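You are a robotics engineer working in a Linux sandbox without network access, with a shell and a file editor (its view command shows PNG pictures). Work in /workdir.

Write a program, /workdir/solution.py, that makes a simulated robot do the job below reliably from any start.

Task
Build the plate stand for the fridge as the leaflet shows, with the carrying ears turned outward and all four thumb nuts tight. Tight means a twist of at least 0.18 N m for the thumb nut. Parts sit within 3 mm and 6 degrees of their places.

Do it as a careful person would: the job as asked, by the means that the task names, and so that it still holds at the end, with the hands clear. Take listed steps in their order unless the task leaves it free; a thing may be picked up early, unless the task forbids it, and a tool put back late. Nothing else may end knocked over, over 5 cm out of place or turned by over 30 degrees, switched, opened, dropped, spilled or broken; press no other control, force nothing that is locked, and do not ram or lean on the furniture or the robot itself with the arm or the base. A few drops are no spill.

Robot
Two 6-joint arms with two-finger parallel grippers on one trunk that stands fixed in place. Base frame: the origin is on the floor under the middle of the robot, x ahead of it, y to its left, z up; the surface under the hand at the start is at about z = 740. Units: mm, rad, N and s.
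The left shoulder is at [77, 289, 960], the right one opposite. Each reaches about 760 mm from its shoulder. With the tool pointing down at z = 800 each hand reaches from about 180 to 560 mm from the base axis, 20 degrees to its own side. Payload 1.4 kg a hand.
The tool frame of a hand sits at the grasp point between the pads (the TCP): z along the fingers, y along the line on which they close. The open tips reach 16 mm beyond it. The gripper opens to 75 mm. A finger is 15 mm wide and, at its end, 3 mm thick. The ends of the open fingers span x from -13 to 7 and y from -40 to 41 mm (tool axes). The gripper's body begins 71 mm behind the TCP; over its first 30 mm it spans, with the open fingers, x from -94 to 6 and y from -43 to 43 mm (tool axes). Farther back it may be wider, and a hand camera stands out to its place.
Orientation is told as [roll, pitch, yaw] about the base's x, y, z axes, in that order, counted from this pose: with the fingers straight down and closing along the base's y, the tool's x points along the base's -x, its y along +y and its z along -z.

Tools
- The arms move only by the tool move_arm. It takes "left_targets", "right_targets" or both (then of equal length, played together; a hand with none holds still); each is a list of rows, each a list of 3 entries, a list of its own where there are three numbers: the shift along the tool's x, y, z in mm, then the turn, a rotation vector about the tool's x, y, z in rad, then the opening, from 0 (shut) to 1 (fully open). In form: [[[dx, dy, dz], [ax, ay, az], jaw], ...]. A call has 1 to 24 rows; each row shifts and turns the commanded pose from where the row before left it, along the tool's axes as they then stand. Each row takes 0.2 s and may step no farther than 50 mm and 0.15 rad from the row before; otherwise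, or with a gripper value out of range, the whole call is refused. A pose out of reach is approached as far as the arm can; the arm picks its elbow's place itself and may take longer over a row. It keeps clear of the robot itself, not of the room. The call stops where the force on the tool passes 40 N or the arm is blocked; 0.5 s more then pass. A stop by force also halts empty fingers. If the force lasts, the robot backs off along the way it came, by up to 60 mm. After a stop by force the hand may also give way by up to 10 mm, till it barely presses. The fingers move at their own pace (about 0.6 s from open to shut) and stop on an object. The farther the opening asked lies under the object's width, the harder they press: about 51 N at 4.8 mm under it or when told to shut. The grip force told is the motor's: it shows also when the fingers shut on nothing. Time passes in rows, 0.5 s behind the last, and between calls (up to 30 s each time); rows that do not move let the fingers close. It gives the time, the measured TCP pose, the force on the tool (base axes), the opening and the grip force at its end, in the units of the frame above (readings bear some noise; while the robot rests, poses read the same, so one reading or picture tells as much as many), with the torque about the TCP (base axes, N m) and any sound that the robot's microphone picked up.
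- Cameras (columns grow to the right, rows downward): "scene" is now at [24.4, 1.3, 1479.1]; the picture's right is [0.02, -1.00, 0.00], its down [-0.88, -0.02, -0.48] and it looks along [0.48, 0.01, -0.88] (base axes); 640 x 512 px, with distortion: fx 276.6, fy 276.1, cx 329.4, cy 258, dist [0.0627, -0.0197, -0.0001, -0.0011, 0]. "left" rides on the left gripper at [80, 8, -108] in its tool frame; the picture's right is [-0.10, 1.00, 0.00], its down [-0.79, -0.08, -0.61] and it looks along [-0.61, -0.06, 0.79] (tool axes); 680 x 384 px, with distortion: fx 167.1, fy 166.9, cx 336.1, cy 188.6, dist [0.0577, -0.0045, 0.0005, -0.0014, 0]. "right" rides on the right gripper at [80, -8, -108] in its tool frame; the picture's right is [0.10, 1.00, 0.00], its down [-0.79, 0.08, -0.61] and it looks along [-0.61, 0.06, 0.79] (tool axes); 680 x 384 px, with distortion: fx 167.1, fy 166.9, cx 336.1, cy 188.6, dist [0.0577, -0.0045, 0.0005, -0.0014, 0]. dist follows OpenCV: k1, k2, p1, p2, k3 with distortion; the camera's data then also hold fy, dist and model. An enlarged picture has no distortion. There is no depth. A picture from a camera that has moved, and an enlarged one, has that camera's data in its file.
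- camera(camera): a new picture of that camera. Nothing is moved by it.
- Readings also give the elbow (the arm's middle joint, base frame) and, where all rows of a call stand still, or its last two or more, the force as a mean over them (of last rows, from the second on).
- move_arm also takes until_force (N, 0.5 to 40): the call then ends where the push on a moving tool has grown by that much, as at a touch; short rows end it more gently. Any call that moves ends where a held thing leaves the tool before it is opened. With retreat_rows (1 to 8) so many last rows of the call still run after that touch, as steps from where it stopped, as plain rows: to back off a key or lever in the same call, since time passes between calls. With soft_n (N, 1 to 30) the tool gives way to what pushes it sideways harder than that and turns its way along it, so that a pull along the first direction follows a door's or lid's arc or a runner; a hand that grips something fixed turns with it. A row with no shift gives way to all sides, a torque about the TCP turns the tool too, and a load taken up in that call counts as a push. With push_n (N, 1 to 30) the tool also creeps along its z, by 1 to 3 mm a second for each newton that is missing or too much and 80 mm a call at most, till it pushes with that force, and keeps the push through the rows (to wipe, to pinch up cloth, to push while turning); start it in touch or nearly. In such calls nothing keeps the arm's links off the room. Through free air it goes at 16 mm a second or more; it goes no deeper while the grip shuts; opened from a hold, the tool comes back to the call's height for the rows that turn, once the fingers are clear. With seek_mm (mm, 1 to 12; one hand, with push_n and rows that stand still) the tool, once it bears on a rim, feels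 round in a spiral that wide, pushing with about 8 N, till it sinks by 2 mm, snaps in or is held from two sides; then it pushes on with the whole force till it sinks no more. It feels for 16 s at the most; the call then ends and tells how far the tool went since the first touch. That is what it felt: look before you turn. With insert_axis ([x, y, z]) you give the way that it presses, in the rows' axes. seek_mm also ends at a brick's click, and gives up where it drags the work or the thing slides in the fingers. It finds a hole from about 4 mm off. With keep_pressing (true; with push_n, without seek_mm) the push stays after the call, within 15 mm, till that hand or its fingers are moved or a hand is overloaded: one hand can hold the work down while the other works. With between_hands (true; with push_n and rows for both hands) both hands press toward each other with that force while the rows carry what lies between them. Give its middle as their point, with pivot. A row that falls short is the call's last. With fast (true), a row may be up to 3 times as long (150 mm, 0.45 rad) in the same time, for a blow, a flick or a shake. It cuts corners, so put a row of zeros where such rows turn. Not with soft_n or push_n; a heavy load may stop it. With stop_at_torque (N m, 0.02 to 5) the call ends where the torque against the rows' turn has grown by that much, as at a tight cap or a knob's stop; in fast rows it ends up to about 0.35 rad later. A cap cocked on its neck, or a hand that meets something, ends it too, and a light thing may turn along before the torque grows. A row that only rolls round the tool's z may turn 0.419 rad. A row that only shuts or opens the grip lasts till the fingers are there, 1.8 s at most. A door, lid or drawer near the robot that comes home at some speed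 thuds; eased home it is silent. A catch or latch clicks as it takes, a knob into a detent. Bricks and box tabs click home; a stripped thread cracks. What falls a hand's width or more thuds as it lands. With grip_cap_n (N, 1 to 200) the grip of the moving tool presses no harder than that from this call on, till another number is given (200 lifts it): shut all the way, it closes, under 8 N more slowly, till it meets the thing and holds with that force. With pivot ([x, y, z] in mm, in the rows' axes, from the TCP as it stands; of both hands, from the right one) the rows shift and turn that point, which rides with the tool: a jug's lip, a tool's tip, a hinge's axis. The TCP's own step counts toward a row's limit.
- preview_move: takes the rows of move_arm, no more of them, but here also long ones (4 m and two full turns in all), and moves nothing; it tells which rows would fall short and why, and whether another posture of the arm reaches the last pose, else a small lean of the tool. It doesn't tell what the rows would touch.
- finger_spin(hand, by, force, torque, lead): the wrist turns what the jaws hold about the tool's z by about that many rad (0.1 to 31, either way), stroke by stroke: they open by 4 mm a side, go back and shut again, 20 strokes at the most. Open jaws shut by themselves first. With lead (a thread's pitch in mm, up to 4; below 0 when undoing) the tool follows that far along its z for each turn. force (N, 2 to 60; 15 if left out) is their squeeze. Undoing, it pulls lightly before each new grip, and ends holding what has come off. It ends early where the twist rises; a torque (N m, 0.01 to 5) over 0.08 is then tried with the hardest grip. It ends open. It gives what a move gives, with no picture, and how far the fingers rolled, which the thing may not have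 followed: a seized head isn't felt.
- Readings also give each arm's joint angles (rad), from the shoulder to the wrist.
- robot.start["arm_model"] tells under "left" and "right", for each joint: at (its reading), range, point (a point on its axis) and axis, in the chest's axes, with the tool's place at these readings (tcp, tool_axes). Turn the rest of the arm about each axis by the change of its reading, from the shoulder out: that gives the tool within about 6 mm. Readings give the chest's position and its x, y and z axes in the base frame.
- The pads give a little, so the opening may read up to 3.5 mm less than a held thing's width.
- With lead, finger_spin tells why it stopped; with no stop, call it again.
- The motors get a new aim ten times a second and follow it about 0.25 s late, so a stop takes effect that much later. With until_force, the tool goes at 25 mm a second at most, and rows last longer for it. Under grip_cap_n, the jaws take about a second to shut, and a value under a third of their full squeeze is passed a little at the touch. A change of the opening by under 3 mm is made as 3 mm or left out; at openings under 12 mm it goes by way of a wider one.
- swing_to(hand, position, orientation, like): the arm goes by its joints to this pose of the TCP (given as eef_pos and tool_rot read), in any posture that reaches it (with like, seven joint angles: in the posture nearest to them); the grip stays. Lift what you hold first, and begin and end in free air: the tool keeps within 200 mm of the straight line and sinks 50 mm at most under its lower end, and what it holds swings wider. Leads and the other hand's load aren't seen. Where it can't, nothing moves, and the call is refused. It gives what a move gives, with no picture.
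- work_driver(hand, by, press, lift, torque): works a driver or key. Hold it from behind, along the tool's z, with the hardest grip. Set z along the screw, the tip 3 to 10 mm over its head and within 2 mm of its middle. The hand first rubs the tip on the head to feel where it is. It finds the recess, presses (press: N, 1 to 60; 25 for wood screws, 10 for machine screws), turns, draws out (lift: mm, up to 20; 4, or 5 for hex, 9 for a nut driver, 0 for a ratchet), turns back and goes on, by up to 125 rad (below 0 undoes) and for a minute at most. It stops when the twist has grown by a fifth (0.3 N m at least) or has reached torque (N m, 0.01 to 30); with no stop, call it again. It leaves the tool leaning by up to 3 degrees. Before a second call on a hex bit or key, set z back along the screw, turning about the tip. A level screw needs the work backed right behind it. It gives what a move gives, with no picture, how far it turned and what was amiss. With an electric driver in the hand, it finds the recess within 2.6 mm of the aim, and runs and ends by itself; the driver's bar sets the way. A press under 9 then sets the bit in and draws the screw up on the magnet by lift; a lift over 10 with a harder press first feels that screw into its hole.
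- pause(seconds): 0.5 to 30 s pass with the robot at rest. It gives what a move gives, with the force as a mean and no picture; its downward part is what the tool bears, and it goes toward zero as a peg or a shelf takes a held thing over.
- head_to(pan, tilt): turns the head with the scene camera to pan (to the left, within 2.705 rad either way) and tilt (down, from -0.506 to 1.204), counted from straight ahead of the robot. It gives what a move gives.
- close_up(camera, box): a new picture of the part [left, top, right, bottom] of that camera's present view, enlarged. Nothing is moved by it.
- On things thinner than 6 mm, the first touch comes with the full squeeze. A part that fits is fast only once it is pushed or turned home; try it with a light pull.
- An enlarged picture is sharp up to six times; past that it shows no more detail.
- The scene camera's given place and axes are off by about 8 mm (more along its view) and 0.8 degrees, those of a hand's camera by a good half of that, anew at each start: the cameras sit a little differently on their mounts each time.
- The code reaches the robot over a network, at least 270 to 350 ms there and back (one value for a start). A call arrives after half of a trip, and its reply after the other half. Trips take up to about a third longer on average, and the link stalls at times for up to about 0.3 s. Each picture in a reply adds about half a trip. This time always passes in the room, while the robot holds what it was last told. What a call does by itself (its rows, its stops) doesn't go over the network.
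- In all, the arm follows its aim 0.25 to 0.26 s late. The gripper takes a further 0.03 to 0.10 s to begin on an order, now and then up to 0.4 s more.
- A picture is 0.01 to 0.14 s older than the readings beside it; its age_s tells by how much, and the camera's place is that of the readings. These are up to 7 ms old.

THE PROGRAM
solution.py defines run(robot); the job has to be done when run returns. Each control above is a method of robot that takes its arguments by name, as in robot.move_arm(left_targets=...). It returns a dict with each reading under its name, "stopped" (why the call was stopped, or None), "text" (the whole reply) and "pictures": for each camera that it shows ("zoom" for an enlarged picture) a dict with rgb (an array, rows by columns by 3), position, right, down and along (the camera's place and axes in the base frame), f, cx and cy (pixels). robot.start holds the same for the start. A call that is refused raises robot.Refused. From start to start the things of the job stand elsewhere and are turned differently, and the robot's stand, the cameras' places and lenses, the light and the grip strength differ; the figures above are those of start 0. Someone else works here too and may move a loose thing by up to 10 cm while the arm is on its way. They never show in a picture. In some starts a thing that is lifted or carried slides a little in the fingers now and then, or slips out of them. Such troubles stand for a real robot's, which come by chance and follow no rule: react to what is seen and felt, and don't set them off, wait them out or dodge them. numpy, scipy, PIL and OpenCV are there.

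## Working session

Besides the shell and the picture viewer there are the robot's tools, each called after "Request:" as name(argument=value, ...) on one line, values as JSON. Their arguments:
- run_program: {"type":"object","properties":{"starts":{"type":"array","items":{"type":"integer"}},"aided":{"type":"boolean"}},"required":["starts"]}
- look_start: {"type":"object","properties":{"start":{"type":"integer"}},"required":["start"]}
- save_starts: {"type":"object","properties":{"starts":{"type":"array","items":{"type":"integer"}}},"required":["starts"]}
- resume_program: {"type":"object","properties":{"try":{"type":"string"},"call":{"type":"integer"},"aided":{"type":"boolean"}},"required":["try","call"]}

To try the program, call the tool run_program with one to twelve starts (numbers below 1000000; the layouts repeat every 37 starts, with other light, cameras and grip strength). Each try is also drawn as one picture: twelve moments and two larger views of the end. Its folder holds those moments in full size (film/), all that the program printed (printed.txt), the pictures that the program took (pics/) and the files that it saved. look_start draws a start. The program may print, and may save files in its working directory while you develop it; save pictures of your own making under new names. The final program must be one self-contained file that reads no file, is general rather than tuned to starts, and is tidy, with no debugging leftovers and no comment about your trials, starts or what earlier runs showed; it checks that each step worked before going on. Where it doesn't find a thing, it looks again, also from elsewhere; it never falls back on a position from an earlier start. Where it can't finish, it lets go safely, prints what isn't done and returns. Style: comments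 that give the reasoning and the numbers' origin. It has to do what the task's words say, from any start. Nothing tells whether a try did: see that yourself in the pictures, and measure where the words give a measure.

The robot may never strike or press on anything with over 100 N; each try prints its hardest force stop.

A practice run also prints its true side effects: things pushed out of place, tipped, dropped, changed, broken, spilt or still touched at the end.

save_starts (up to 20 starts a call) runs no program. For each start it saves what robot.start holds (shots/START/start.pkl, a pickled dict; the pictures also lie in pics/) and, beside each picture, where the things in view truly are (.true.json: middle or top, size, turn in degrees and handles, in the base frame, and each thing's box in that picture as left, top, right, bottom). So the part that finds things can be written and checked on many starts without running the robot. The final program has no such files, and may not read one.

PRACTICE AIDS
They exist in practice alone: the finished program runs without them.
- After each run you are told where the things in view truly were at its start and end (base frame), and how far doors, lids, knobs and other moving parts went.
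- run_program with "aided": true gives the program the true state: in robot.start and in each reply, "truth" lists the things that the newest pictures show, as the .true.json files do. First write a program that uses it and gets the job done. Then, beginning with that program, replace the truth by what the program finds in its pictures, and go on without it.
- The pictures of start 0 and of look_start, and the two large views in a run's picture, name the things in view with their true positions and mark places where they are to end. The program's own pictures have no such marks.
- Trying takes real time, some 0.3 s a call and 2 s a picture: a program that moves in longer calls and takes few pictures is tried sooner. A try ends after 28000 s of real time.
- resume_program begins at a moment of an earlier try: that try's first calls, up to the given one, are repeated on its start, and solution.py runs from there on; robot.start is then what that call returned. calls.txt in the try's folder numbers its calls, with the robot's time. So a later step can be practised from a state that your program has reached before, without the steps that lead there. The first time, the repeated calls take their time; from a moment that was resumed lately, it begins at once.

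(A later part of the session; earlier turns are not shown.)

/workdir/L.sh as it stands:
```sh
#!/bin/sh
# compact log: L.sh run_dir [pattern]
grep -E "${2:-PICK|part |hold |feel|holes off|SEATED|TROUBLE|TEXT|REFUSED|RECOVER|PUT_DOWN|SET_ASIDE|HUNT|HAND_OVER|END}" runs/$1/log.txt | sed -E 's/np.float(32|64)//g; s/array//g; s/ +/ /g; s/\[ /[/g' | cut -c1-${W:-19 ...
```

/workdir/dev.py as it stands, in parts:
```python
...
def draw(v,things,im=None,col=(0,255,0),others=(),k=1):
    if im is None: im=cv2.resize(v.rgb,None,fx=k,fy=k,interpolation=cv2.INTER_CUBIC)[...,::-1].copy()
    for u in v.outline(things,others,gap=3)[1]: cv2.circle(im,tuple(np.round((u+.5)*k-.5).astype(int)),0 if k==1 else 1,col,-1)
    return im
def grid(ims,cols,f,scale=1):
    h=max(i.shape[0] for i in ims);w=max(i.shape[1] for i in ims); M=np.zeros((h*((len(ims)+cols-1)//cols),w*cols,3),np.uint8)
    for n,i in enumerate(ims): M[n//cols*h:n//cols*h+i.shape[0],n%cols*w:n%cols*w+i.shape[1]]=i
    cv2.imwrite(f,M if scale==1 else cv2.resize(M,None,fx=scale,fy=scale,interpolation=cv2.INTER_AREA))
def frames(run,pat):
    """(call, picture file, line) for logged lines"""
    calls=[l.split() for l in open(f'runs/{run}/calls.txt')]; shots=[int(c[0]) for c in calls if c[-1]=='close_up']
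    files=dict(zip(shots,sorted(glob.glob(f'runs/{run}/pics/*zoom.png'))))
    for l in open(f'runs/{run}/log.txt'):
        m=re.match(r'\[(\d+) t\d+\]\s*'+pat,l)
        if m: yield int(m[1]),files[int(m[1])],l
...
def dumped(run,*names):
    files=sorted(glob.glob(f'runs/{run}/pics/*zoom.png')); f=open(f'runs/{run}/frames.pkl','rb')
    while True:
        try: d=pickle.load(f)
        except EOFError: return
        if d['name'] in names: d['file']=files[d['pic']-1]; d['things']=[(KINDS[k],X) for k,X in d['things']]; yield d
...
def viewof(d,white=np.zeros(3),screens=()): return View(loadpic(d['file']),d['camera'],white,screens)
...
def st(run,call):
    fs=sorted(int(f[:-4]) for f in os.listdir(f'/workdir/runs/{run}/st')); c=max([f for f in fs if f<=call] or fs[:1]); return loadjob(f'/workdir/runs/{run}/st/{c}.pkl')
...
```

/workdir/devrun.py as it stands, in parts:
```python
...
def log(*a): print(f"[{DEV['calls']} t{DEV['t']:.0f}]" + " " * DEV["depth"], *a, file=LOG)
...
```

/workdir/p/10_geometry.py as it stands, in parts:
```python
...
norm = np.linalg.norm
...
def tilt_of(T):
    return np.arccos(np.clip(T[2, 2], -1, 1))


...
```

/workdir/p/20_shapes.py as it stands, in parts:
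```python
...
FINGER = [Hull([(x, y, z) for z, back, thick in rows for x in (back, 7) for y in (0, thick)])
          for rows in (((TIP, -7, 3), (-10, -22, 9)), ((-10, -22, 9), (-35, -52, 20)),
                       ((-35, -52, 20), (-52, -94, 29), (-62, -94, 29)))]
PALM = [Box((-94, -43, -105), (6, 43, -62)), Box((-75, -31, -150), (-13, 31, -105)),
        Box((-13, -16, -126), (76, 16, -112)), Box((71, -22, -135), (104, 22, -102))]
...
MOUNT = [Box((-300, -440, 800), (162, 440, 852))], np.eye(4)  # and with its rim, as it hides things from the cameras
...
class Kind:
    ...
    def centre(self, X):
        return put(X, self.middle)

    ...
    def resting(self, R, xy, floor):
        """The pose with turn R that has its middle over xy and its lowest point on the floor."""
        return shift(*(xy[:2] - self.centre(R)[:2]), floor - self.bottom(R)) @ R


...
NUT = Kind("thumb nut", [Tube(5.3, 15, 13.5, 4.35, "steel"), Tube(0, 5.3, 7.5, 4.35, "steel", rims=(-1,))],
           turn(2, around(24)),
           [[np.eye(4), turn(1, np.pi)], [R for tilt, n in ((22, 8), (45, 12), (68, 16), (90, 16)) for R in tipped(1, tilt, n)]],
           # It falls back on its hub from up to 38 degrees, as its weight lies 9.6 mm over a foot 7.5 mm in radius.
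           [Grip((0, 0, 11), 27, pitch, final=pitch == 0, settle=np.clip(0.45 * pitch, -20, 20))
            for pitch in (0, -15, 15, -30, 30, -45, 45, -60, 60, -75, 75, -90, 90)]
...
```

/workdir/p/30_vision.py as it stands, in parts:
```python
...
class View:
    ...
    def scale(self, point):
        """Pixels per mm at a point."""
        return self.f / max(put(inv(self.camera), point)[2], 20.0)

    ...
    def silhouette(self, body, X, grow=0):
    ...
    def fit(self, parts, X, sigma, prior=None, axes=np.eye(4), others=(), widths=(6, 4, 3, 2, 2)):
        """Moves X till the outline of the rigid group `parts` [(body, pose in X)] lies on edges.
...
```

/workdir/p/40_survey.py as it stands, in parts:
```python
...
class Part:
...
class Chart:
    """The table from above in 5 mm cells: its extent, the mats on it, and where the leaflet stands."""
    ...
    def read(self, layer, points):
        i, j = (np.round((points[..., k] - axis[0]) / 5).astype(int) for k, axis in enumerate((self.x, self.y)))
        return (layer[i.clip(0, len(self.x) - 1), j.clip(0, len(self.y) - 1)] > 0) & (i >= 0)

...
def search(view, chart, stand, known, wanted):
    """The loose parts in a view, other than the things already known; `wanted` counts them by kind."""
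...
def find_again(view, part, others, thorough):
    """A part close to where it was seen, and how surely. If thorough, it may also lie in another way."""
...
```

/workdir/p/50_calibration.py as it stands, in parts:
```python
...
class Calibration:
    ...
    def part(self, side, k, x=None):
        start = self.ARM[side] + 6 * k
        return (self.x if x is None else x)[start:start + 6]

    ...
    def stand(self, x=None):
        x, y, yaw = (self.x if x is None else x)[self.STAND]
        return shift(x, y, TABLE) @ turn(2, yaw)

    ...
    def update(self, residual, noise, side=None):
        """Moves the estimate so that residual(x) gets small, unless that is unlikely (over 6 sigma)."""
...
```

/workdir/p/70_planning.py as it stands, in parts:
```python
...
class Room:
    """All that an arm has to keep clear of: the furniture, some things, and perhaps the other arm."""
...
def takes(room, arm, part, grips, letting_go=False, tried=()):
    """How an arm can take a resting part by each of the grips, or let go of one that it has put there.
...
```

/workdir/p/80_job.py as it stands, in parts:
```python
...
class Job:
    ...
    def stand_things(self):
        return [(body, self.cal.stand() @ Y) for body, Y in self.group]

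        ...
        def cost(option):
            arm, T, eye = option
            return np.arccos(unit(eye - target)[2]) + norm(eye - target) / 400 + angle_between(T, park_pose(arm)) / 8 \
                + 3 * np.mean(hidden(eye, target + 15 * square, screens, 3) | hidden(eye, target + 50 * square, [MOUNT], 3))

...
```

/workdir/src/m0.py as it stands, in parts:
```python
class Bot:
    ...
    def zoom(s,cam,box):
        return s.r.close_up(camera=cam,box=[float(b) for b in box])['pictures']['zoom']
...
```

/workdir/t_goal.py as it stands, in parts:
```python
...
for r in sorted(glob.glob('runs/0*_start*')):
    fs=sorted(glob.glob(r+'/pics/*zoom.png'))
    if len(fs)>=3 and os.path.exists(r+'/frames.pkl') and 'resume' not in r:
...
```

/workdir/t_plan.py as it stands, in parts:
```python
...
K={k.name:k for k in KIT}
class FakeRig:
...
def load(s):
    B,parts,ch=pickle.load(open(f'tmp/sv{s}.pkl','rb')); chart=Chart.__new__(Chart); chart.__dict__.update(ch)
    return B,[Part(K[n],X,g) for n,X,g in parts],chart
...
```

```bash
cd /workdir; export OMP_NUM_THREADS=1; python - <<'E'
import glob,re,numpy as np
V=lambda s:np.array(s.split(),float)
for f in sorted(glob.glob('/workdir/runs/03[12]_*/log.txt')):
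    L=[l for l in open(f).read().split('\n')]
    for i,l in enumerate(L):
        if ' straight ' in l and ' straight ' in L[i-1] and ' straight ' in L[i+1] and ' part ' in L[i-2]:
            m=re.search(r'off \[(.*?)\].*F \[(.*?)\]',l); off,F=V(m[1]),V(m[2])
            m2=re.search(r'off \[(.*?)\].*F \[(.*?)\]',L[i+1])
            if np.linalg.norm(off)>3.5:
                nxt=next((x for x in L[i+1:i+7] if 'TROUBLE' in x or 'picked' in x),'')
                print(f[14:26],l.split()[0],L[i-2].split()[3],off.round(),F.round(),'->',V(m2[1]).round(),V(m2[2]).round(),re.sub(r'.*\] +(TROUBLE|picked)',r'\1',nxt)[:50])
E
cat > t_side.py <<'E'
exec(open('/workdir/t_plan.py').read().split("if __name__")[0])
rig=FakeRig(); arms=rig.arms
for n in range(int(sys.argv[1]),37,2):
    if not os.path.exists(f'lay/{n}.pkl'): continue
    ch,B,parts=pickle.load(open(f'lay/{n}.pkl','rb')); chart=Chart.__new__(Chart); chart.__dict__.update(ch); parts=[Part(K[k],X,g) for k,X,g in parts]
    s0=chart.sides.copy(); out=[]
    for p in parts:
        d=min(p.centre[1]-s0[0],s0[1]-p.centre[1])
        if d<190:
            c=[]
            for t in (0,20,30):
                chart.sides=s0+[t,-t]; room=Room(chart,[]); c.append(min(takes(room,a,p,p.kind.grips).cost.min() for a in arms))
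            if c[-1]>c[0]+0.2: out.append((p.kind.name,int(d),np.round(c,1)))
    print(n,s0,min(int(min(p.centre[1]-s0[0],s0[1]-p.centre[1])) for p in parts),out)
E
(python t_side.py 0 > tmp/fa.txt & python t_side.py 1 > tmp/fb.txt; wait); sort -n tmp/fa.txt tmp/fb.txt | sed 's/array//g' | cut -c1-200
```

```text
031_start26/ [97 short [ 5. -2.  3.] [ 1. -0. -0.] -> [-2. -1. -8.] [ 4. -1. -1.] TROUBLE in pick the right hand doesn't get to its 
031_start26/ [244 long [ 4. -2.  2.] [0. 0. 1.] -> [ 3. -2. -3.] [ 2.  0. -1.] picked pitch 15
031_start26/ [378 bar [3. 1. 4.] [-3. -1.  1.] -> [ 7. -1.  7.] [ 4. -0.  3.] picked pitch 25
031_start26/ [680 thumb [ 5. -1.  2.] [-3.  2.  0.] -> [ 7. -2. -0.] [ 3. -2. -1.] picked pitch 1
031_start27/ [123 short [4. 3. 4.] [-1. -1.  1.] -> [-2.  2. -1.] [0. 0. 2.] picked pitch 61
031_start27/ [597 thumb [-1.  0. -5.] [ 2. -2. -0.] -> [ 0. -1. -4.] [ 0.  1. -2.] picked pitch 1
031_start28/ [123 short [-1.  0. -4.] [-1. -1. -0.] -> [0. 0. 1.] [-1. -0. -0.] picked pitch 25
031_start28/ [335 bar [2. 1. 4.] [-0.  1.  0.] -> [-0. -1. -4.] [3. 0. 3.] picked pitch 25
031_start28/ [734 thumb [-0.  2.  3.] [1. 0. 1.] -> [-0. -0.  1.] [-2.  1.  2.] picked pitch 180
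031_start29/ [362 bar [ 2. -1.  4.] [ 0. -1.  0.] -> [ 2. -1.  2.] [-1. -2.  4.] picked pitch 11
031_start30/ [112 short [3. 0. 5.] [-3.  0. -0.] -> [ 3. -1.  5.] [ 4. -1. -0.] picked pitch 25
031_start30/ [135 short [ 2. -1.  4.] [-2.  1. -0.] -> [ 2. -2.  4.] [ 0. -0.  1.] picked pitch 50
031_start30/ [158 short [3. 2. 2.] [-1. -1.  0.] -> [-2. -2. -8.] [ 3.  3. -1.] TROUBLE in pick the right hand doesn't get to its 
031_start30/ [484 ear [1. 2. 7.] [-4.  1. 16.] -> [ 1.  3. 14.] [-3.  2. 23.] picked pitch 22
031_start30/ [581 thumb [ 4. -2.  1.] [ 1.  0. -0.] -> [-2. -3. -2.] [ 1. -1. -1.] picked pitch 2
031_start30/ [711 thumb [2. 2. 3.] [ 2. -1.  5.] -> [4. 3. 7.] [3. 0. 6.] picked pitch 62
031_start30/ [729 thumb [1. 2. 5.] [-4. -3.  0.] -> [2. 4. 7.] [4. 1. 2.] picked pitch 154
031_start31/ [84 short [-2. -1. -5.] [1. 0. 1.] -> [-0.  0.  3.] [-2. -0. -0.] picked pitch 24
031_start31/ [159 bar [-4.  0. -4.] [-0. -0.  1.] -> [-1.  0. -1.] [-1.  0. -0.] picked pitch 11
031_start32/ [157 thumb [1. 0. 4.] [-1.  4.  3.] -> [ 3. -0.  8.] [-1.  4.  5.] picked pitch 3
031_start33/ [265 long [ 2. -0.  3.] [-1.  0.  0.] -> [-0.  1. -1.] [ 2.  1. -0.] picked pitch 16
031_start33/ [495 thumb [-5.  0. -3.] [-1. -1.  0.] -> [-1. -2.  0.] [-3.  0.  1.] picked pitch 1
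031_start33/ [551 thumb [-4.  1. -1.] [ 0. -1.  0.] -> [-1.  0.  0.] [-1.  0.  1.] TROUBLE in pick the thumb nut isn't in the hand as
031_start33/ [580 thumb [-2.  0. -3.] [-1.  2. -0.] -> [-1.  1. -1.] [-1.  0. -1.] picked pitch 1
031_start33/ [682 thumb [-3.  3. -2.] [-2.  1.  0.] -> [ 1. -0.  0.] [-3.  2.  0.] picked pitch 1
031_start34/ [413 ear [ 2. -0.  3.] [0. 0. 5.] -> [ 6. -0.  5.] [-1. -1. 13.] picked pitch 17
031_start34/ [431 ear [2. 2. 3.] [-2. -2.  2.] -> [5. 2. 5.] [2. 2. 1.] picked pitch 16
031_start35/ [222 long [-0.  1.  3.] [-2. -0. -0.] -> [-2. -1. -1.] [-1.  1.  1.] picked pitch 15
031_start95/ [534 thumb [ 1.  2. -3.] [1. 0. 1.] -> [ 0.  2. -3.] [ 1.  1. -0.] picked pitch 0
032_start101 [242 long [-3.  1. -3.] [-2.  1.  1.] -> [ 0.  1. -1.] [-1.  1. -1.] picked pitch 15
032_start101 [603 thumb [-1. -1. -3.] [-1.  1.  0.] -> [-0. -1. -2.] [ 0. -1. -1.] picked pitch 3
032_start105 [99 short [-3.  1. -4.] [-3.  1.  1.] -> [ 1. -1.  0.] [-1.  1.  0.] picked pitch 25
032_start105 [144 short [ 0. -2.  3.] [-1. -1.  1.] -> [-2. -1. -1.] [-2. -0.  1.] picked pitch 25
032_start105 [642 thumb [ 0.  3. -1.] [-0. -2.  4.] -> [ 1.  3. -2.] [-0.  1. -0.] picked pitch 47
032_start106 [386 ear [ 1. -0.  3.] [-0. -1.  2.] -> [4. 1. 5.] [1. 0. 7.] picked pitch 1
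032_start76/ [58 ring [-3.  2. -2.] [-0.  1.  1.] -> [-0.  2. -1.] [-2.  3.  1.] picked pitch 1
032_start76/ [125 short [4. 2. 3.] [-3. -0.  1.] -> [-2. -1. -6.] [ 3.  0. -1.] TROUBLE in pick the right hand doesn't get to its 
032_start76/ [354 bar [-4. -2. -2.] [-2. -0. -0.] -> [-0.  1.  1.] [-3. -0. -0.] picked pitch 13
032_start76/ [412 ear [2. 1. 8.] [-2. -1. 13.] -> [ 4.  2. 15.] [-4. -1. 22.] TROUBLE in pick the ear isn't in the hand as it sh
032_start76/ [424 ear [ 2. -1.  3.] [-0. -1.  2.] -> [ 5. -2.  5.] [-1. -1.  3.] picked pitch 42
032_start80/ [130 short [ 3. -0.  4.] [-3. -0.  1.] -> [-3.  1. -2.] [-2. -0. -1.] picked pitch 49
032_start80/ [267 long [4. 1. 4.] [0. 0. 2.] -> [ 3. -3.  1.] [ 4.  1. -1.] picked pitch 16
032_start80/ [549 thumb [3. 2. 2.] [0. 0. 2.] -> [5. 2. 2.] [ 1.  0. -0.] picked pitch 14
032_start85/ [561 thumb [-3. -2.  2.] [-0. -0.  1.] -> [-4. -2.  4.] [ 0. -0.  1.] picked pitch 1
032_start89/ [416 ear [1. 1. 4.] [-2.  2.  2.] -> [1. 3. 7.] [-2.  3.  6.] picked pitch 40
032_start90/ [363 bar [ 1. -3.  3.] [-1. -0.  2.] -> [ 2. -6.  5.] [ 1. -2.  6.] picked pitch 25
032_start90/ [714 thumb [1. 4. 3.] [-3.  8. 14.] -> [1. 7. 6.] [-5. 16. 24.] TROUBLE in pick a move was stopped: stopped in row
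032_start96/ [86 short [ 2. -0.  3.] [-3.  3.  1.] -> [ 1. -0.  1.] [ 0. -0.  1.] picked pitch 25
032_start96/ [156 short [-3.  0. -2.] [-2. -1.  1.] -> [ 0. -1. -0.] [-4.  0.  1.] picked pitch 61
032_start97/ [47 thumb [ 3. -0.  6.] [ 4. -3. 10.] -> [ 7. -0. 10.] [ 6. -4. 14.] picked pitch 33
032_start99/ [373 bar [-5.  2. -4.] [-1. -1. -0.] -> [-1.  2. -1.] [-1. -0.  1.] picked pitch 12
032_start99/ [411 bar [ 3. -1.  3.] [-2. -0.  0.] -> [4. 0. 3.] [4. 0. 1.] picked pitch 12
032_start99/ [616 thumb [4. 1. 2.] [-1. -0.  1.] -> [1. 0. 1.] [0. 1. 2.] picked pitch 45
032_start99/ [713 thumb [3. 1. 4.] [1. 0. 0.] -> [ 3. -2.  1.] [ 2.  0. -0.] picked pitch 1
0 [-620.  575.] 204 []
1 [-675.  525.] 190 []
2 [-475.  720.] 173 []
3 [-625.  570.] 169 []
4 [-675.  525.] 202 []
5 [-635.  565.] 197 []
6 [-485.  710.] 172 []
7 [-670.  525.] 172 []
8 [-540.  660.] 212 []
9 [-635.  560.] 140 []
10 [-615.  580.] 189 []
11 [-480.  715.] 166 []
12 [-525.  670.] 172 []
13 [-530.  670.] 217 []
14 [-620.  580.] 161 []
17 [-530.  665.] 176 [('thumb nut', 176, ([0.7, 1.3, 1.3]))]
18 [-525.  675.] 176 [('thumb nut', 176, ([0.1, 0.4, 0.4]))]
19 [-470.  725.] 172 []
20 [-575.  620.] 170 []
21 [-585.  610.] 190 []
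22 [-485.  715.] 178 []
23 [-570.  625.] 218 []
24 [-630.  570.] 176 []
25 [-535.  660.] 194 []
26 [-530.  665.] 186 []
27 [-585.  610.] 126 []
28 [-535.  660.] 207 []
29 [-530.  670.] 191 []
30 [-520.  675.] 173 []
31 [-580.  615.] 213 []
32 [-580.  615.] 172 [('thumb nut', 178, ([0.9, 1. , 1.3]))]
33 [-485.  710.] 179 []
34 [-575.  625.] 192 []
35 [-540.  655.] 178 []
36 [-545.  655.] 177 []
```

```bash
cd /workdir; F(){ W=${4:-150} ./L.sh 032_start$1 "${5:-.}" | awk -F'[][ ]' -v a=$2 -v b=$3 '$2>=a && $2<=b'; }; P="PICK|picked|hold |feel|holes off|SEATED|TROUBLE|RECOVER|PUT_DOWN|LOWER|LET_GO"; F 96 345 470 125 "$P" | grep -v "holes off.*z \[19[5-9]" ; echo; F 80 400 447 125 "$P" | grep -v "holes off.*z \[19[5-9]"
```

```text
[347 t917] hold left 22.6 good 0.81 n 355 vs grip [0.34 -0.11 -2.36 0.31 -0.5 -0.1 ] 
[347 t917] picked pitch 43
[349 t925] hold left 22.6 good 0.86 n 355 vs grip [2.23 -0.13 -4.17 0.05 -0.54 0.07] 
[350 t925] holes off [-1.75 1.21 -1.75 1.72] z [208.69 209.68] tilt 0.7 
[353 t935] feel 1.2 off [1.16 -1.73 7.32 0.7 -1.53 5.74] F [2.2 1.1 4. ]
[355 t937] hold left 22.6 good 0.88 n 355 vs grip [2.17 -0.14 -4.13 -0.07 -0.63 0.03] 
[356 t937] holes off [-1.43 -2.03 -1.43 -2.36] z [192.92 191.66] tilt 0.7 
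[358 t941] hold left 22.6 good 0.87 n 357 vs grip [2.2 -0.1 -4.13 -0.01 -0.68 -0. ] 
[360 t944] holes off [0.42 -0.02 0.41 -1.21] z [194.49 195.09] tilt 0.2 
[361 t950] feel 2.0 off [0.03 -4.85 7.53 -0.72 -4.64 0.52] F [0.2 0.6 0.1]
[363 t952] hold left 22.6 good 0.87 n 357 vs grip [2.04 -0.09 -4.1 -0.16 0.15 -0.05] 
[364 t952] holes off [-4.4 -2.28 -4.61 -1.79] z [192.75 182.75] tilt 2.4 
[366 t956] hold left 22.6 good 0.86 n 353 vs grip [2.05 -0.1 -4.09 -0.12 0.24 -0.07] 
[368 t958] holes off [0.77 -1.02 0.77 -0.34] z [193.91 193.76] tilt 0.1 
[369 t964] feel 3.0 off [1.04 -0.61 6.79 0.77 -0.51 5.04] F [2.3 1.2 4.3]
[371 t966] hold left 22.6 good 0.86 n 353 vs grip [2.03 -0.1 -4.05 -0.03 0.13 -0.11] 
[372 t966] holes off [-0.1 -1.22 -0.1 -0.88] z [191.99 190.63] tilt 0.6 
[374 t970] hold left 22.6 good 0.86 n 352 vs grip [2.01 -0.1 -3.98 0.08 0.1 -0.21] 
[377 t978] feel 2.0 off [0.99 -1.38 6.62 0.67 -1.26 4.63] F [1.1 0.3 3.1]
[379 t980] hold left 22.6 good 0.90 n 349 vs grip [1.65 -0.08 -3.86 0.17 2.1 -0.17] 
[380 t980] holes off [-2.13 -1.83 -2.4 -1.22] z [192.82 181.29] tilt 2.8 
[382 t984] hold left 22.6 good 0.87 n 342 vs grip [2.93 -0.04 -5.1 0.28 2.06 -0.26] 
[385 t992] feel 3.0 off [1.08 -2.38 6.53 0.88 -2.3 5. ] F [2.9 0.8 4.8]
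[387 t994] hold left 22.6 good 0.87 n 344 vs grip [1.69 -0.07 -3.9 0.22 1.89 -0.19] 
[388 t994] holes off [2.01 -2.06 2.01 -0.94] z [192.52 191.56] tilt 0.8 
[390 t998] hold left 22.6 good 0.91 n 347 vs grip [1.74 -0.04 -3.89 0.31 1.89 -0.27] 
[390 t998] TROUBLE in seat the bar doesn't go on [0.91 0.91 0.42 0.91 0.35 0.82]
[390 t998] RECOVER
[395 t1007] PUT_DOWN
[397 t1042] hold left 22.6 good 0.89 n 347 vs grip [1.63 -0.01 -4. 0.58 1.7 -0.57] 
[399 t1047] LET_GO
[401 t1051] PICK left bar [500. 180. 745.5]
[409 t1075] hold left 23.0 good 0.98 n 156 vs grip [0.48 -0.02 0.55 0. 0.08 -0.05] 
[409 t1075] picked pitch 12
[412 t1089] hold left 23.0 good 0.99 n 156 vs grip [0.53 -0.09 0.34 0.3 0.17 -0.14] 
[413 t1089] holes off [2.46 1.61 2.47 1.3 ] z [211.08 208.99] tilt 1.1 
[416 t1098] feel 1.2 off [-0.8 -1.21 -3.8 -0.68 -1.26 -3.69] F [1.6 0.6 -2. ]
[418 t1100] hold left 23.0 good 0.99 n 195 vs grip [0.61 -0.02 0.27 0.57 0.15 -0.1 ] 
[419 t1100] holes off [-0.25 1.23 -0.25 0.64] z [177.7 177.87] tilt 0.3 
[419 t1100] LOWER
[420 t1106] feel 1.2 off [-0.24 -2.07 5.59 -0.98 -1.75 5.87] F [2. 0.4 4.7]
[421 t1111] feel 2.0 off [-0.03 -1.94 5.6 -1.12 -1.46 5.63] F [2.7 0.5 4.6]
[422 t1116] feel 3.0 off [-0.63 -1.45 5.49 -1.73 -0.97 5.54] F [0.4 1.2 2.2]
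[423 t1118] LET_GO
[427 t1122] SEATED bar good 0.95 n 226 [-0.11 0.25 12.07 0.01 -0.16 -0.2 ] 
[432 t1135] feel 1.2 off [0.01 0.39 5.36 0.46 0.19 4.99] F [1.7 0.7 3.8]
[433 t1139] feel 2.0 off [0.19 0.37 5.32 0.27 0.33 4.91] F [2. 0.5 4.4]
[434 t1144] feel 3.0 off [-0.61 0.48 5.31 -0.52 0.44 4.9 ] F [2.1 0.3 4.6]
[435 t1146] LET_GO
[439 t1150] SEATED bar good 0.97 n 228 [-0.89 1.11 12.34 0.01 -0.06 -0.09] 
[444 t1164] feel 1.2 off [-0.29 -0.24 4.49 0.17 -0.44 4.58] F [2.1 0.9 2.6]
[445 t1168] feel 2.0 off [-0.28 -0.32 4.47 -0.17 -0.37 4.56] F [1.3 0.9 3.5]
[446 t1173] feel 3.0 off [-1.01 -0.01 4.45 -0.74 -0.12 4.5 ] F [1.6 1.5 3.8]
[447 t1175] LET_GO
[451 t1178] SEATED bar good 0.97 n 229 [-0.73 1.47 12.15 -0.15 -0.07 -0.07] 
[451 t1178] TROUBLE in lower the bar is stuck on its way down [0.97]
[451 t1178] RECOVER
[458 t1222] SEATED bar good 0.77 n 534 [-2.26 1.3 12.69 -1.59 0.07 -0.18] 
[458 t1222] PICK right bar [370.32 91.77 922.63]
[466 t1247] hold right 22.6 good 0.94 n 294 vs grip [-0.99 0.16 -0.22 0.08 -0.2 -0.45] 
[466 t1247] picked pitch 25
[468 t1250] hold right 22.6 good 0.91 n 295 vs grip [-0.9 0.16 -0.38 0.24 -0.15 -0.49] 
[469 t1250] holes off [-1.41 -0.7 -1.39 -0.27] z [208.79 211.88] tilt 0.7 

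[402 t983] hold left 23.0 good 0.99 n 254 vs grip [0.73 0.93 -0.42 -0.48 0.37 -0.05] 
[402 t983] picked pitch 1
[405 t994] hold left 23.0 good 0.80 n 248 vs grip [4.43 0.75 -0.22 -0. -2.43 -0.7 ] 
[406 t994] holes off [2.21 0.24 2.49 2.74] z [205.59 216.92] tilt 2.8 
[408 t998] holes off [1.34 0.32 1.37 -0.48] z [194.8 198.26] tilt 1.3 
[409 t1003] feel 1.2 off [-0.76 1.92 6.62 0.01 1.7 5.03] F [2.4 0.3 1.2]
[411 t1005] hold left 23.0 good 0.69 n 258 vs grip [5.86 0.19 2.06 0.19 -3.91 -1.22] 
[412 t1005] holes off [3.19 0.43 3.22 1.8 ] z [182.79 186.4 ] tilt 1.1 
[414 t1009] hold left 23.0 good 0.80 n 257 vs grip [0.55 1.2 -1.5 0.65 -0.69 -0.47] 
[417 t1018] feel 2.0 off [-1.35 -2.55 -2.37 -1.82 -2.41 -0.85] F [2.2 -1. -0.9]
[419 t1019] hold left 23.0 good 0.98 n 254 vs grip [0.62 1.05 -1.36 -0.04 2.64 0.27] 
[420 t1019] holes off [0.11 0.12 0.49 -2.97] z [188.61 175.44] tilt 3.2 
[422 t1023] hold left 23.0 good 0.73 n 252 vs grip [0.28 0.86 0.67 1.5 0.8 -0.18] 
[425 t1032] feel 3.0 off [0.38 -1.36 -1.73 -1.9 -0.69 -0.35] F [0.5 -1.3 -0.7]
[427 t1033] hold left 23.0 good 0.96 n 246 vs grip [0.06 1.14 -1.6 0.42 5.21 0.32] 
[428 t1033] holes off [-0.24 -0.31 0.45 -0.72] z [188.74 170.5 ] tilt 4.5 
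[430 t1037] hold left 23.0 good 0.71 n 243 vs grip [-0.07 0.95 -0.22 1.24 1.3 -0.56] 
[433 t1046] feel 2.0 off [1.99 -3.68 5.15 -1.01 -2.77 8.82] F [3. -1. 4.1]
[435 t1048] hold left 23.0 good 0.90 n 248 vs grip [0.5 1.17 -1.06 0.96 2.92 0.31] 
[436 t1048] holes off [-1.82 -0.68 -1.8 -2.1 ] z [192.9 189.9] tilt 1.8 
[438 t1052] hold left 23.0 good 0.96 n 243 vs grip [0.6 1.14 -1.46 0.26 3.06 0.29] 
[441 t1060] feel 3.0 off [-1.68 -0.7 -1.91 -2.16 -0.56 -1.94] F [2.4 0.6 0. ]
[443 t1062] hold left 23.0 good 0.62 n 253 vs grip [0.01 0.64 0.5 0.6 -1.77 -0.88] 
[444 t1062] holes off [-2.5 -1.84 -1.71 4.21] z [174.19 192.62] tilt 4.4 
[446 t1065] hold left 23.0 good 0.71 n 266 vs grip [0. 0.71 -0.03 0.23 -2.96 -1.15] 
[446 t1065] TROUBLE in seat the bar doesn't go on [0.7 0.71 0.71 0.71 0.71 0.71]
[446 t1065] RECOVER
```

```bash
cd /workdir; F(){ W=${4:-150} ./L.sh 032_start$1 "${5:-.}" | awk -F'[][ ]' -v a=$2 -v b=$3 '$2>=a && $2<=b'; }; F 89 654 660 420; echo; F 76 630 712 260 "survey|CLOSER|PICK|TROUBLE|HUNT" | sed -E "s/'th', //g"; grep -h "leant\|thud\|crack\|sound" runs/032_*/log.txt | cut -c1-100 | head
```

```text
[654 t1704] straight [312.63 202.52 959.79] off [0.09 0.37 -2.12] 0.5 deg F [-0.3 -0.3 -1.5]
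[654 t1704] STATE saved; cpu 372
[654 t1704] PICK right thumb nut [174.54 -160.36 751.21]
[655 t1712] travel left [330. 400. 1170.] off [-0.96 0.91 -1.81]
[656 t1717] travel right [195.35 -174.26 822.77] off [-3.39 2.42 -1.92]
[657 t1718] TEXT STRAYED right [22.58 68.11 54.4 -128.93 -8.28 21.7 ] [0.39 0.3 2.38 0.73 1.22 0.51] time: 1718.0 | left_eef_pos: [325.5, 405.4, 1165.2] | left_contact_force: [0.5, -0.8, 1.3] | right_eef_pos: [184.2, -165.0, 816.3] | right_contact_force: [0.1, -0.5, 1.4] | right hand out of reach, approached as far as the arm can: row 2 (row 2: the arm would meet the robot's body; short by 5.0 mm and 0.0 rad) | right
[659 t1721] straight [182.68 -166.39 788.62] off [2.64 0.32 -0.43] 0.4 deg F [0.5 -0.3 0.1]
[660 t1723] straight [175.08 -161.94 762.25] off [2.6 -0.59 -1.84] 0.6 deg F [0.5 -1. 0.3]

[635 t1687] PICK right thumb nut [312.2 -70.24 755.64]
[638 t1700] TROUBLE in see_part the thumb nut isn't where it was [0.42 0.35 0.38 0.4 0.34 0.37]
[642 t1708] survey [287.69 86.28] 85 [(260, -69, 761, 84, (0.61))]
[642 t1708] PICK right thumb nut [260.67 -69.43 761.6 ]
[648 t1736] TROUBLE in see_part the thumb nut isn't where it was [0.15 0.11 0.22 0.23 0.24 0.21]
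[652 t1745] survey [287.74 86.25] 85 [(261, -69, 762, 95, (0.54))]
[654 t1759] CLOSER [261.9 -69.24 762.13] [(310, -69, 755, 0, 1.0)]
[654 t1759] PICK right thumb nut [310.37 -69.9 755.16]
[656 t1770] TROUBLE in see_part the thumb nut isn't where it was [0.37 0.35 0.09 0.03 0. 0.17]
[660 t1780] survey [287.76 86.25] 85 []
[660 t1780] HUNT
[662 t1794] CLOSER [495. 160. 740.] []
[665 t1805] CLOSER [200. 160. 740.] []
[668 t1815] CLOSER [345. 160. 740.] []
[670 t1822] CLOSER [345. 0. 740.] []
[672 t1828] CLOSER [495. 0. 740.] []
[674 t1834] CLOSER [200. 0. 740.] [(308, -71, 755, 1, 0.72)]
[674 t1834] PICK right thumb nut [308.3 -71.25 755.37]
[677 t1852] TROUBLE in see_part the thumb nut isn't where it was [0.29 0.37 0.5 0.25 0.23 0.11]
[681 t1863] survey [287.78 86.25] 85 [(553, 543, 759, 48, (0.42))]
[681 t1863] PICK left thumb nut [553.1 543.44 759.46]
[683 t1888] TROUBLE in see_part the thumb nut isn't where it was [0.12 0.13 0.19 0.18 0.07 0.11]
[687 t1894] survey [287.79 86.25] 85 []
[687 t1894] HUNT
[689 t1916] CLOSER [495. 320. 740.] []
[691 t1922] CLOSER [200. 320. 740.] []
[693 t1928] CLOSER [660. 160. 740.] []
[695 t1934] CLOSER [345. 320. 740.] []
[697 t1943] CLOSER [660. 0. 740.] []
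[699 t1947] CLOSER [660. 320. 740.] []
[702 t1957] CLOSER [345. -160. 740.] [(309, -72, 753, 1, 0.96)]
[702 t1957] PICK right thumb nut [309.68 -72.43 753.5 ]
[704 t1970] TROUBLE in see_part the thumb nut isn't where it was [0.33 0.35 0.47 0.35 0.22 0.19]
[708 t1979] survey [287.79 86.24] 85 []
[708 t1979] HUNT
[710 t1994] CLOSER [495. -160. 740.] []
[4 t8]  TEXT move_arm time: 8.0 | left_eef_pos: [327.5, 398.4, 1169.7] | left_contact_force: [0.6, 0
[325 t886]    TEXT move_arm time: 886.4 | left_eef_pos: [510.0, 346.2, 968.2] | left_contact_force: 
```

```bash
cd /workdir; export OMP_NUM_THREADS=1; cat > t_end.py <<'E'
import glob,cv2,numpy as np,sys,json
ims=[]
for r in sorted(glob.glob(f'runs/{sys.argv[1]}_start*'),key=lambda r:int(r.split('start')[1])):
    fs=sorted(glob.glob(r+'/pics/*zoom.png'))
    if len(fs)<10: continue
    f=fs[-2]; im=cv2.imread(f); ims.append(cv2.putText(im[90:500,:].copy(),r.split('start')[1],(5,25),0,0.9,(0,255,255),2))
h,w=ims[0].shape[:2]; M=np.zeros((h*((len(ims)+3)//4),w*4,3),np.uint8)
for n,i in enumerate(ims): M[n//4*h:n//4*h+i.shape[0],n%4*w:n%4*w+i.shape[1]]=i[:h,:w]
cv2.imwrite('o.png',cv2.resize(M,None,fx=0.78,fy=0.78,interpolation=cv2.INTER_AREA)); print(M.shape)
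E
python t_end.py 032
```

```text
(1230, 2560, 3)
```

View /workdir/o.png

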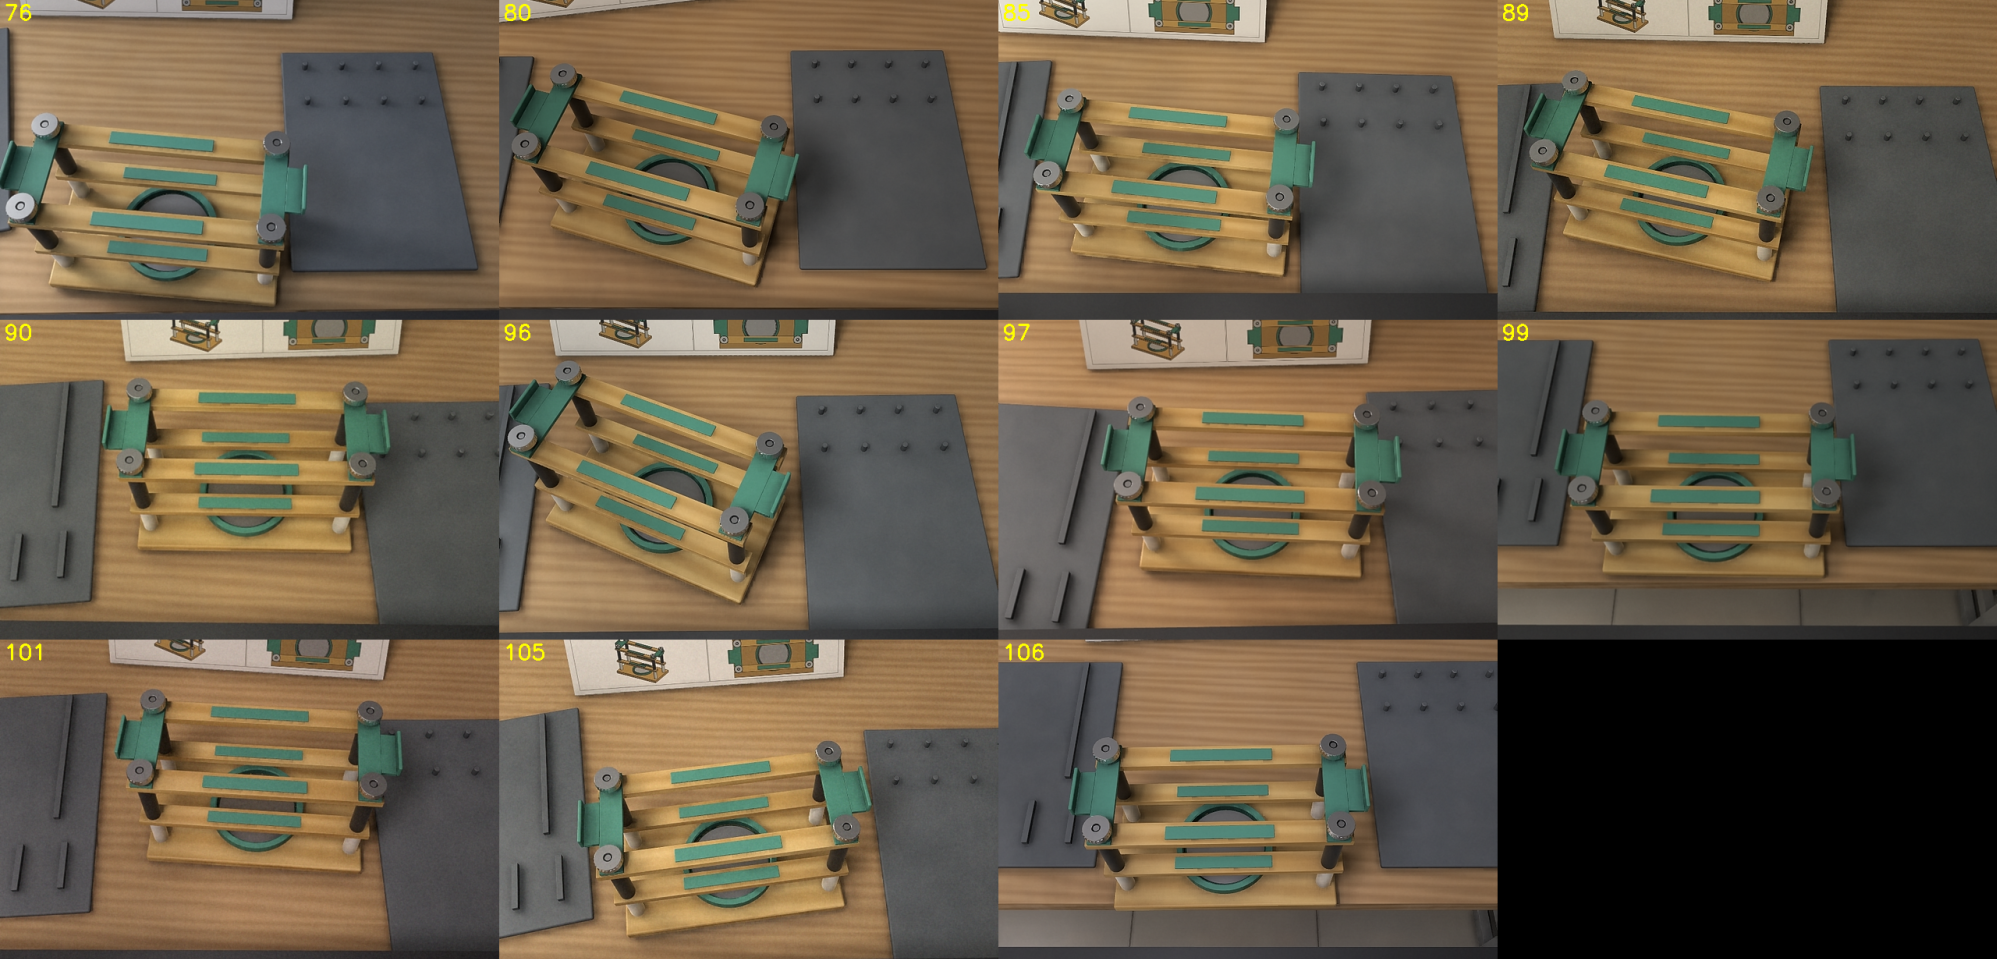

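```bash
cd /workdir; F(){ W=${4:-150} ./L.sh 032_start$1 "${5:-.}" | awk -F'[][ ]' -v a=$2 -v b=$3 '$2>=a && $2<=b'; }; F 76 710 730 200 "survey|CLOSER|PICK|TROUBLE|HUNT|part|travel|hold"; grep -h "\[325 t886\] *TEXT" runs/032_start90/log.txt | cut -c300-900; ls runs/032_start76/ov | awk -F_ '$1>630 && $1<725' | tr '\n' ' '
```

```text
[710 t1994] CLOSER [495. -160. 740.] []
[712 t2003] travel right [205.29 -170.37 918.69] off [1.08 2.05 0.36]
[713 t2003] CLOSER [200. -160. 740.] [('th', 310, -68, 755, 1, 0.97)]
[713 t2003] PICK right thumb nut [310.76 -68.56 755.53]
[714 t2015] travel right [311.92 -120.31 811.87] off [-0.68 0.67 -1.86]
[715 t2015] part thumb nut [311.29 -72.4 754.26] moved [0.53 -3.85 -1.27] tilt 1 0.41 
[720 t2023] hold right 25.7 good 0.91 n 187 vs grip [-0.62 -0.19 -0.67 0.1 -0.01 -0.08] 
[721 t2032] travel right [438.4 -3.14 787.03] off [2.46 0.5 2.52]
[722 t2032] hold right 25.7 good 0.94 n 186 vs grip [-0.49 -0.21 -0.94 0.08 0.01 -0.06] 
[726 t2041] PICK left thumb nut [440. -0. 747.5]
[727 t2046] travel right [330. -400. 1170.] off [-0.42 -0.76 -1.38]
[728 t2051] travel left [440. 0. 825.] off [-0.14 1.85 -0.21]
[729 t2051] part thumb nut [439.33 -3.18 747.12] moved [-0.67 -3.18 -0.38] tilt 1 0.93 
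ist_torque: [-0.02, -0.04, 0.01] | right_opening: 26.8 | right_gripper_force: 0.0 | left joints allow a turn about the tool's z of: [3.665, -0.349] |  | heard: thud | stopped in row 6 (left hand): the held thing left the tool; the commanded pose is now the measured one
0633_stand.jpg 0638_bad_see_part.jpg 0642_survey.jpg 0644_part.jpg 0646_part.jpg 0648_bad_see_part.jpg 0652_survey.jpg 0654_closer.jpg 0656_bad_see_part.jpg 0660_survey.jpg 0662_closer.jpg 0665_closer.jpg 0668_closer.jpg 0670_closer.jpg 0672_closer.jpg 0674_closer.jpg 0677_bad_see_part.jpg 0681_survey.jpg 0683_bad_see_part.jpg 0687_survey.jpg 0689_closer.jpg 0691_closer.jpg 0693_closer.jpg 0695_closer.jpg 0697_closer.jpg 0699_closer.jpg 0702_closer.jpg 0704_bad_see_part.jpg 0708_survey.jpg 0710_closer.jpg 0713_closer.jpg 0715_part.jpg 0720_hold.jpg 0722_hold.jpg 
```

```bash
cd /workdir; export OMP_NUM_THREADS=1; python - <<'E'
exec(open('dev.py').read())
ims=[]
for d in dumped('032_start76','bad_see_part','part'):
    if d['call'] in (638,656,677,704,715,644): ims.append(cv2.putText(cv2.imread(d['file']),str(d['call']),(5,25),0,0.9,(0,255,255),2))
grid(ims,3,'o.png',0.9)
E
```

```text
(no output)
```

View /workdir/o.png

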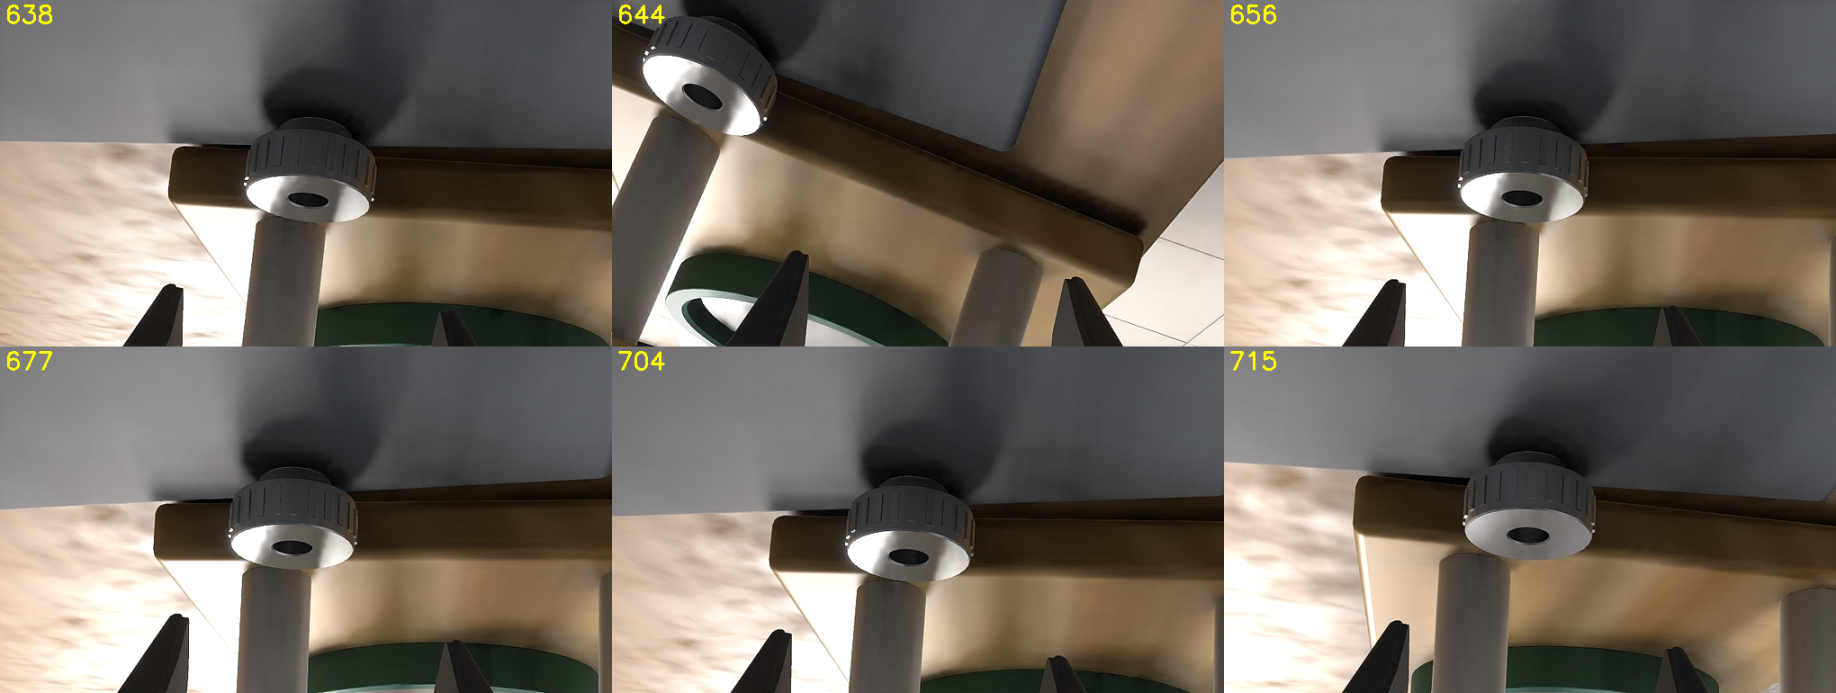

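```bash
cd /workdir; export OMP_NUM_THREADS=1; cat > t_n76.py <<'E'
exec(open('dev.py').read())
_m=merit
def merit(view,kind,fit):
    g=_m(view,kind,fit); pixel=view.scale(fit.X[:3,3])
    r=view.silhouette(kind.body,fit.X,int(7*pixel))&~view.silhouette(kind.body,fit.X,int(3*pixel))
    print('   fit %.2f col %.2f n %d round %.2f scale %.1f tilt %d -> %.2f'%(fit.good,fit.colour,fit.count,view.colours['steel'][r].mean(),pixel,np.degrees(tilt_of(fit.X)),g),kind.centre(fit.X)); return g
ims=[]
for run,calls in (('032_start76',(638,656,677,704,715)),):
  for d in dumped(run,'bad_see_part','part'):
    if d['call'] in calls:
        job=st(run,d['call']); part=Part(NUT,NUT.resting(np.eye(4),np.array([310.5,-69.5,0]),748))
        v=viewof(d,job.rig.whites['right'],[(b,X) for b,X in zip((PALM[:2],FINGER,FINGER),d['screens'])]); print(d['call'])
        X,g=find_again(v,part,[MOUNT,*job.stand_things()],True); ims.append(draw(v,[(NUT.body,X)])); ims.append(np.uint8(np.dstack([v.colours['steel']*255]*3)))
grid(ims[:6],3,'o.png',0.8)
E
python t_n76.py
```

```text
638
   fit 0.93 col 0.35 n 197 round 0.42 scale 5.1 tilt 0 -> 0.32 [309.96 -70.36 754.96]
   fit 0.93 col 0.35 n 197 round 0.42 scale 5.1 tilt 0 -> 0.32 [309.96 -70.36 754.96]
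   fit 0.48 col 0.66 n 188 round 0.61 scale 4.7 tilt 89 -> 0.00 [318.07 -53.54 768.09]
656
   fit 0.91 col 0.30 n 194 round 0.37 scale 5.1 tilt 0 -> 0.43 [310.6  -70.65 754.76]
   fit 0.91 col 0.30 n 194 round 0.37 scale 5.1 tilt 0 -> 0.43 [310.6  -70.65 754.76]
   fit 0.29 col 0.91 n 188 round 0.37 scale 4.8 tilt 41 -> 0.17 [313.97 -58.99 760.13]
677
   fit 0.92 col 0.34 n 194 round 0.40 scale 5.0 tilt 0 -> 0.36 [310.09 -70.96 754.96]
   fit 0.92 col 0.34 n 194 round 0.40 scale 5.0 tilt 0 -> 0.36 [310.09 -70.96 754.96]
   fit 0.52 col 0.75 n 200 round 0.55 scale 4.9 tilt 90 -> 0.00 [314.9  -63.34 770.69]
704
   fit 0.91 col 0.30 n 194 round 0.40 scale 5.0 tilt 0 -> 0.35 [310.52 -70.59 754.92]
   fit 0.91 col 0.30 n 194 round 0.40 scale 5.0 tilt 0 -> 0.35 [310.52 -70.59 754.92]
   fit 0.32 col 0.76 n 194 round 0.38 scale 4.9 tilt 71 -> 0.16 [312.5  -62.24 766.74]
715
   fit 0.88 col 0.34 n 201 round 0.26 scale 5.2 tilt 0 -> 0.67 [311.29 -72.41 754.27]
   fit 0.88 col 0.34 n 201 round 0.26 scale 5.2 tilt 0 -> 0.67 [311.29 -72.41 754.27]
   fit 0.37 col 0.78 n 187 round 0.41 scale 5.3 tilt 94 -> 0.16 [317.44 -74.68 758.79]
```

```bash
cd /workdir; export OMP_NUM_THREADS=1; cat > t_n77.py <<'E'
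exec(open('dev.py').read())
_m=merit; seen=[]
def merit(view,kind,fit):
    g=_m(view,kind,fit); pixel=view.scale(fit.X[:3,3])
    if kind is NUT and fit.count>20:
        r=view.silhouette(kind.body,fit.X,int(7*pixel))&~view.silhouette(kind.body,fit.X,int(3*pixel))
        seen.append((fit.good,view.colours['steel'][r].mean(),pixel,g,fit))
    return g
ims=[]
runs=sorted(os.path.basename(r) for r in glob.glob('runs/03[012]_*') if os.path.exists(r+'/frames.pkl'))[int(sys.argv[1])::2]
for run in runs:
  L=open(f'runs/{run}/log.txt').read().split('\n')
  for d in dumped(run,'bad_see_part'):
    pk=[l for l in L if ' PICK ' in l and int(l[1:].split()[0])<=d['call']][-1]
    if 'thumb' not in pk: continue
    c=np.array(re.findall(r'\[(.*?)\]',pk)[1].split(),float); side=pk.split('PICK')[1].split()[0]
    job=st(run,d['call']); part=min((p for p in job.parts if p.kind is NUT),key=lambda p:norm(p.centre-c),default=None)
    if part is None or norm(part.centre-c)>25: part=Part(NUT,NUT.resting(np.eye(4),c,c[2]-7.5))
    v=viewof(d,job.rig.whites[side],[(b,X) for b,X in zip((PALM[:2],FINGER,FINGER),d['screens'])]); seen.clear()
    find_again(v,part,[MOUNT,*job.stand_things()],True); search(v,job.chart,job.cal.stand(),job.stand_things(),{NUT:1})
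    if seen:
        b=max(seen,key=lambda s:s[0]); print(run,d['call'],'fit %.2f round %.2f scale %.1f -> %.2f'%b[:4],b[4].count,flush=True)
E
(python t_n77.py 0 > tmp/fa.txt 2>&1 & python t_n77.py 1 > tmp/fb.txt 2>&1; wait); sort -k4 -n tmp/fa.txt tmp/fb.txt
```

```text
    job=st(run,d['call']); part=min((p for p in job.parts if p.kind is NUT),key=lambda p:norm(p.centre-c),default=None)
    job=st(run,d['call']); part=min((p for p in job.parts if p.kind is NUT),key=lambda p:norm(p.centre-c),default=None)
Traceback (most recent call last):
Traceback (most recent call last):
ValueError: max() iterable argument is empty
ValueError: max() iterable argument is empty
  File "/workdir/t_n77.py", line 17, in <module>
  File "/workdir/t_n77.py", line 17, in <module>
  File "<string>", line 37, in st
  File "<string>", line 37, in st
```

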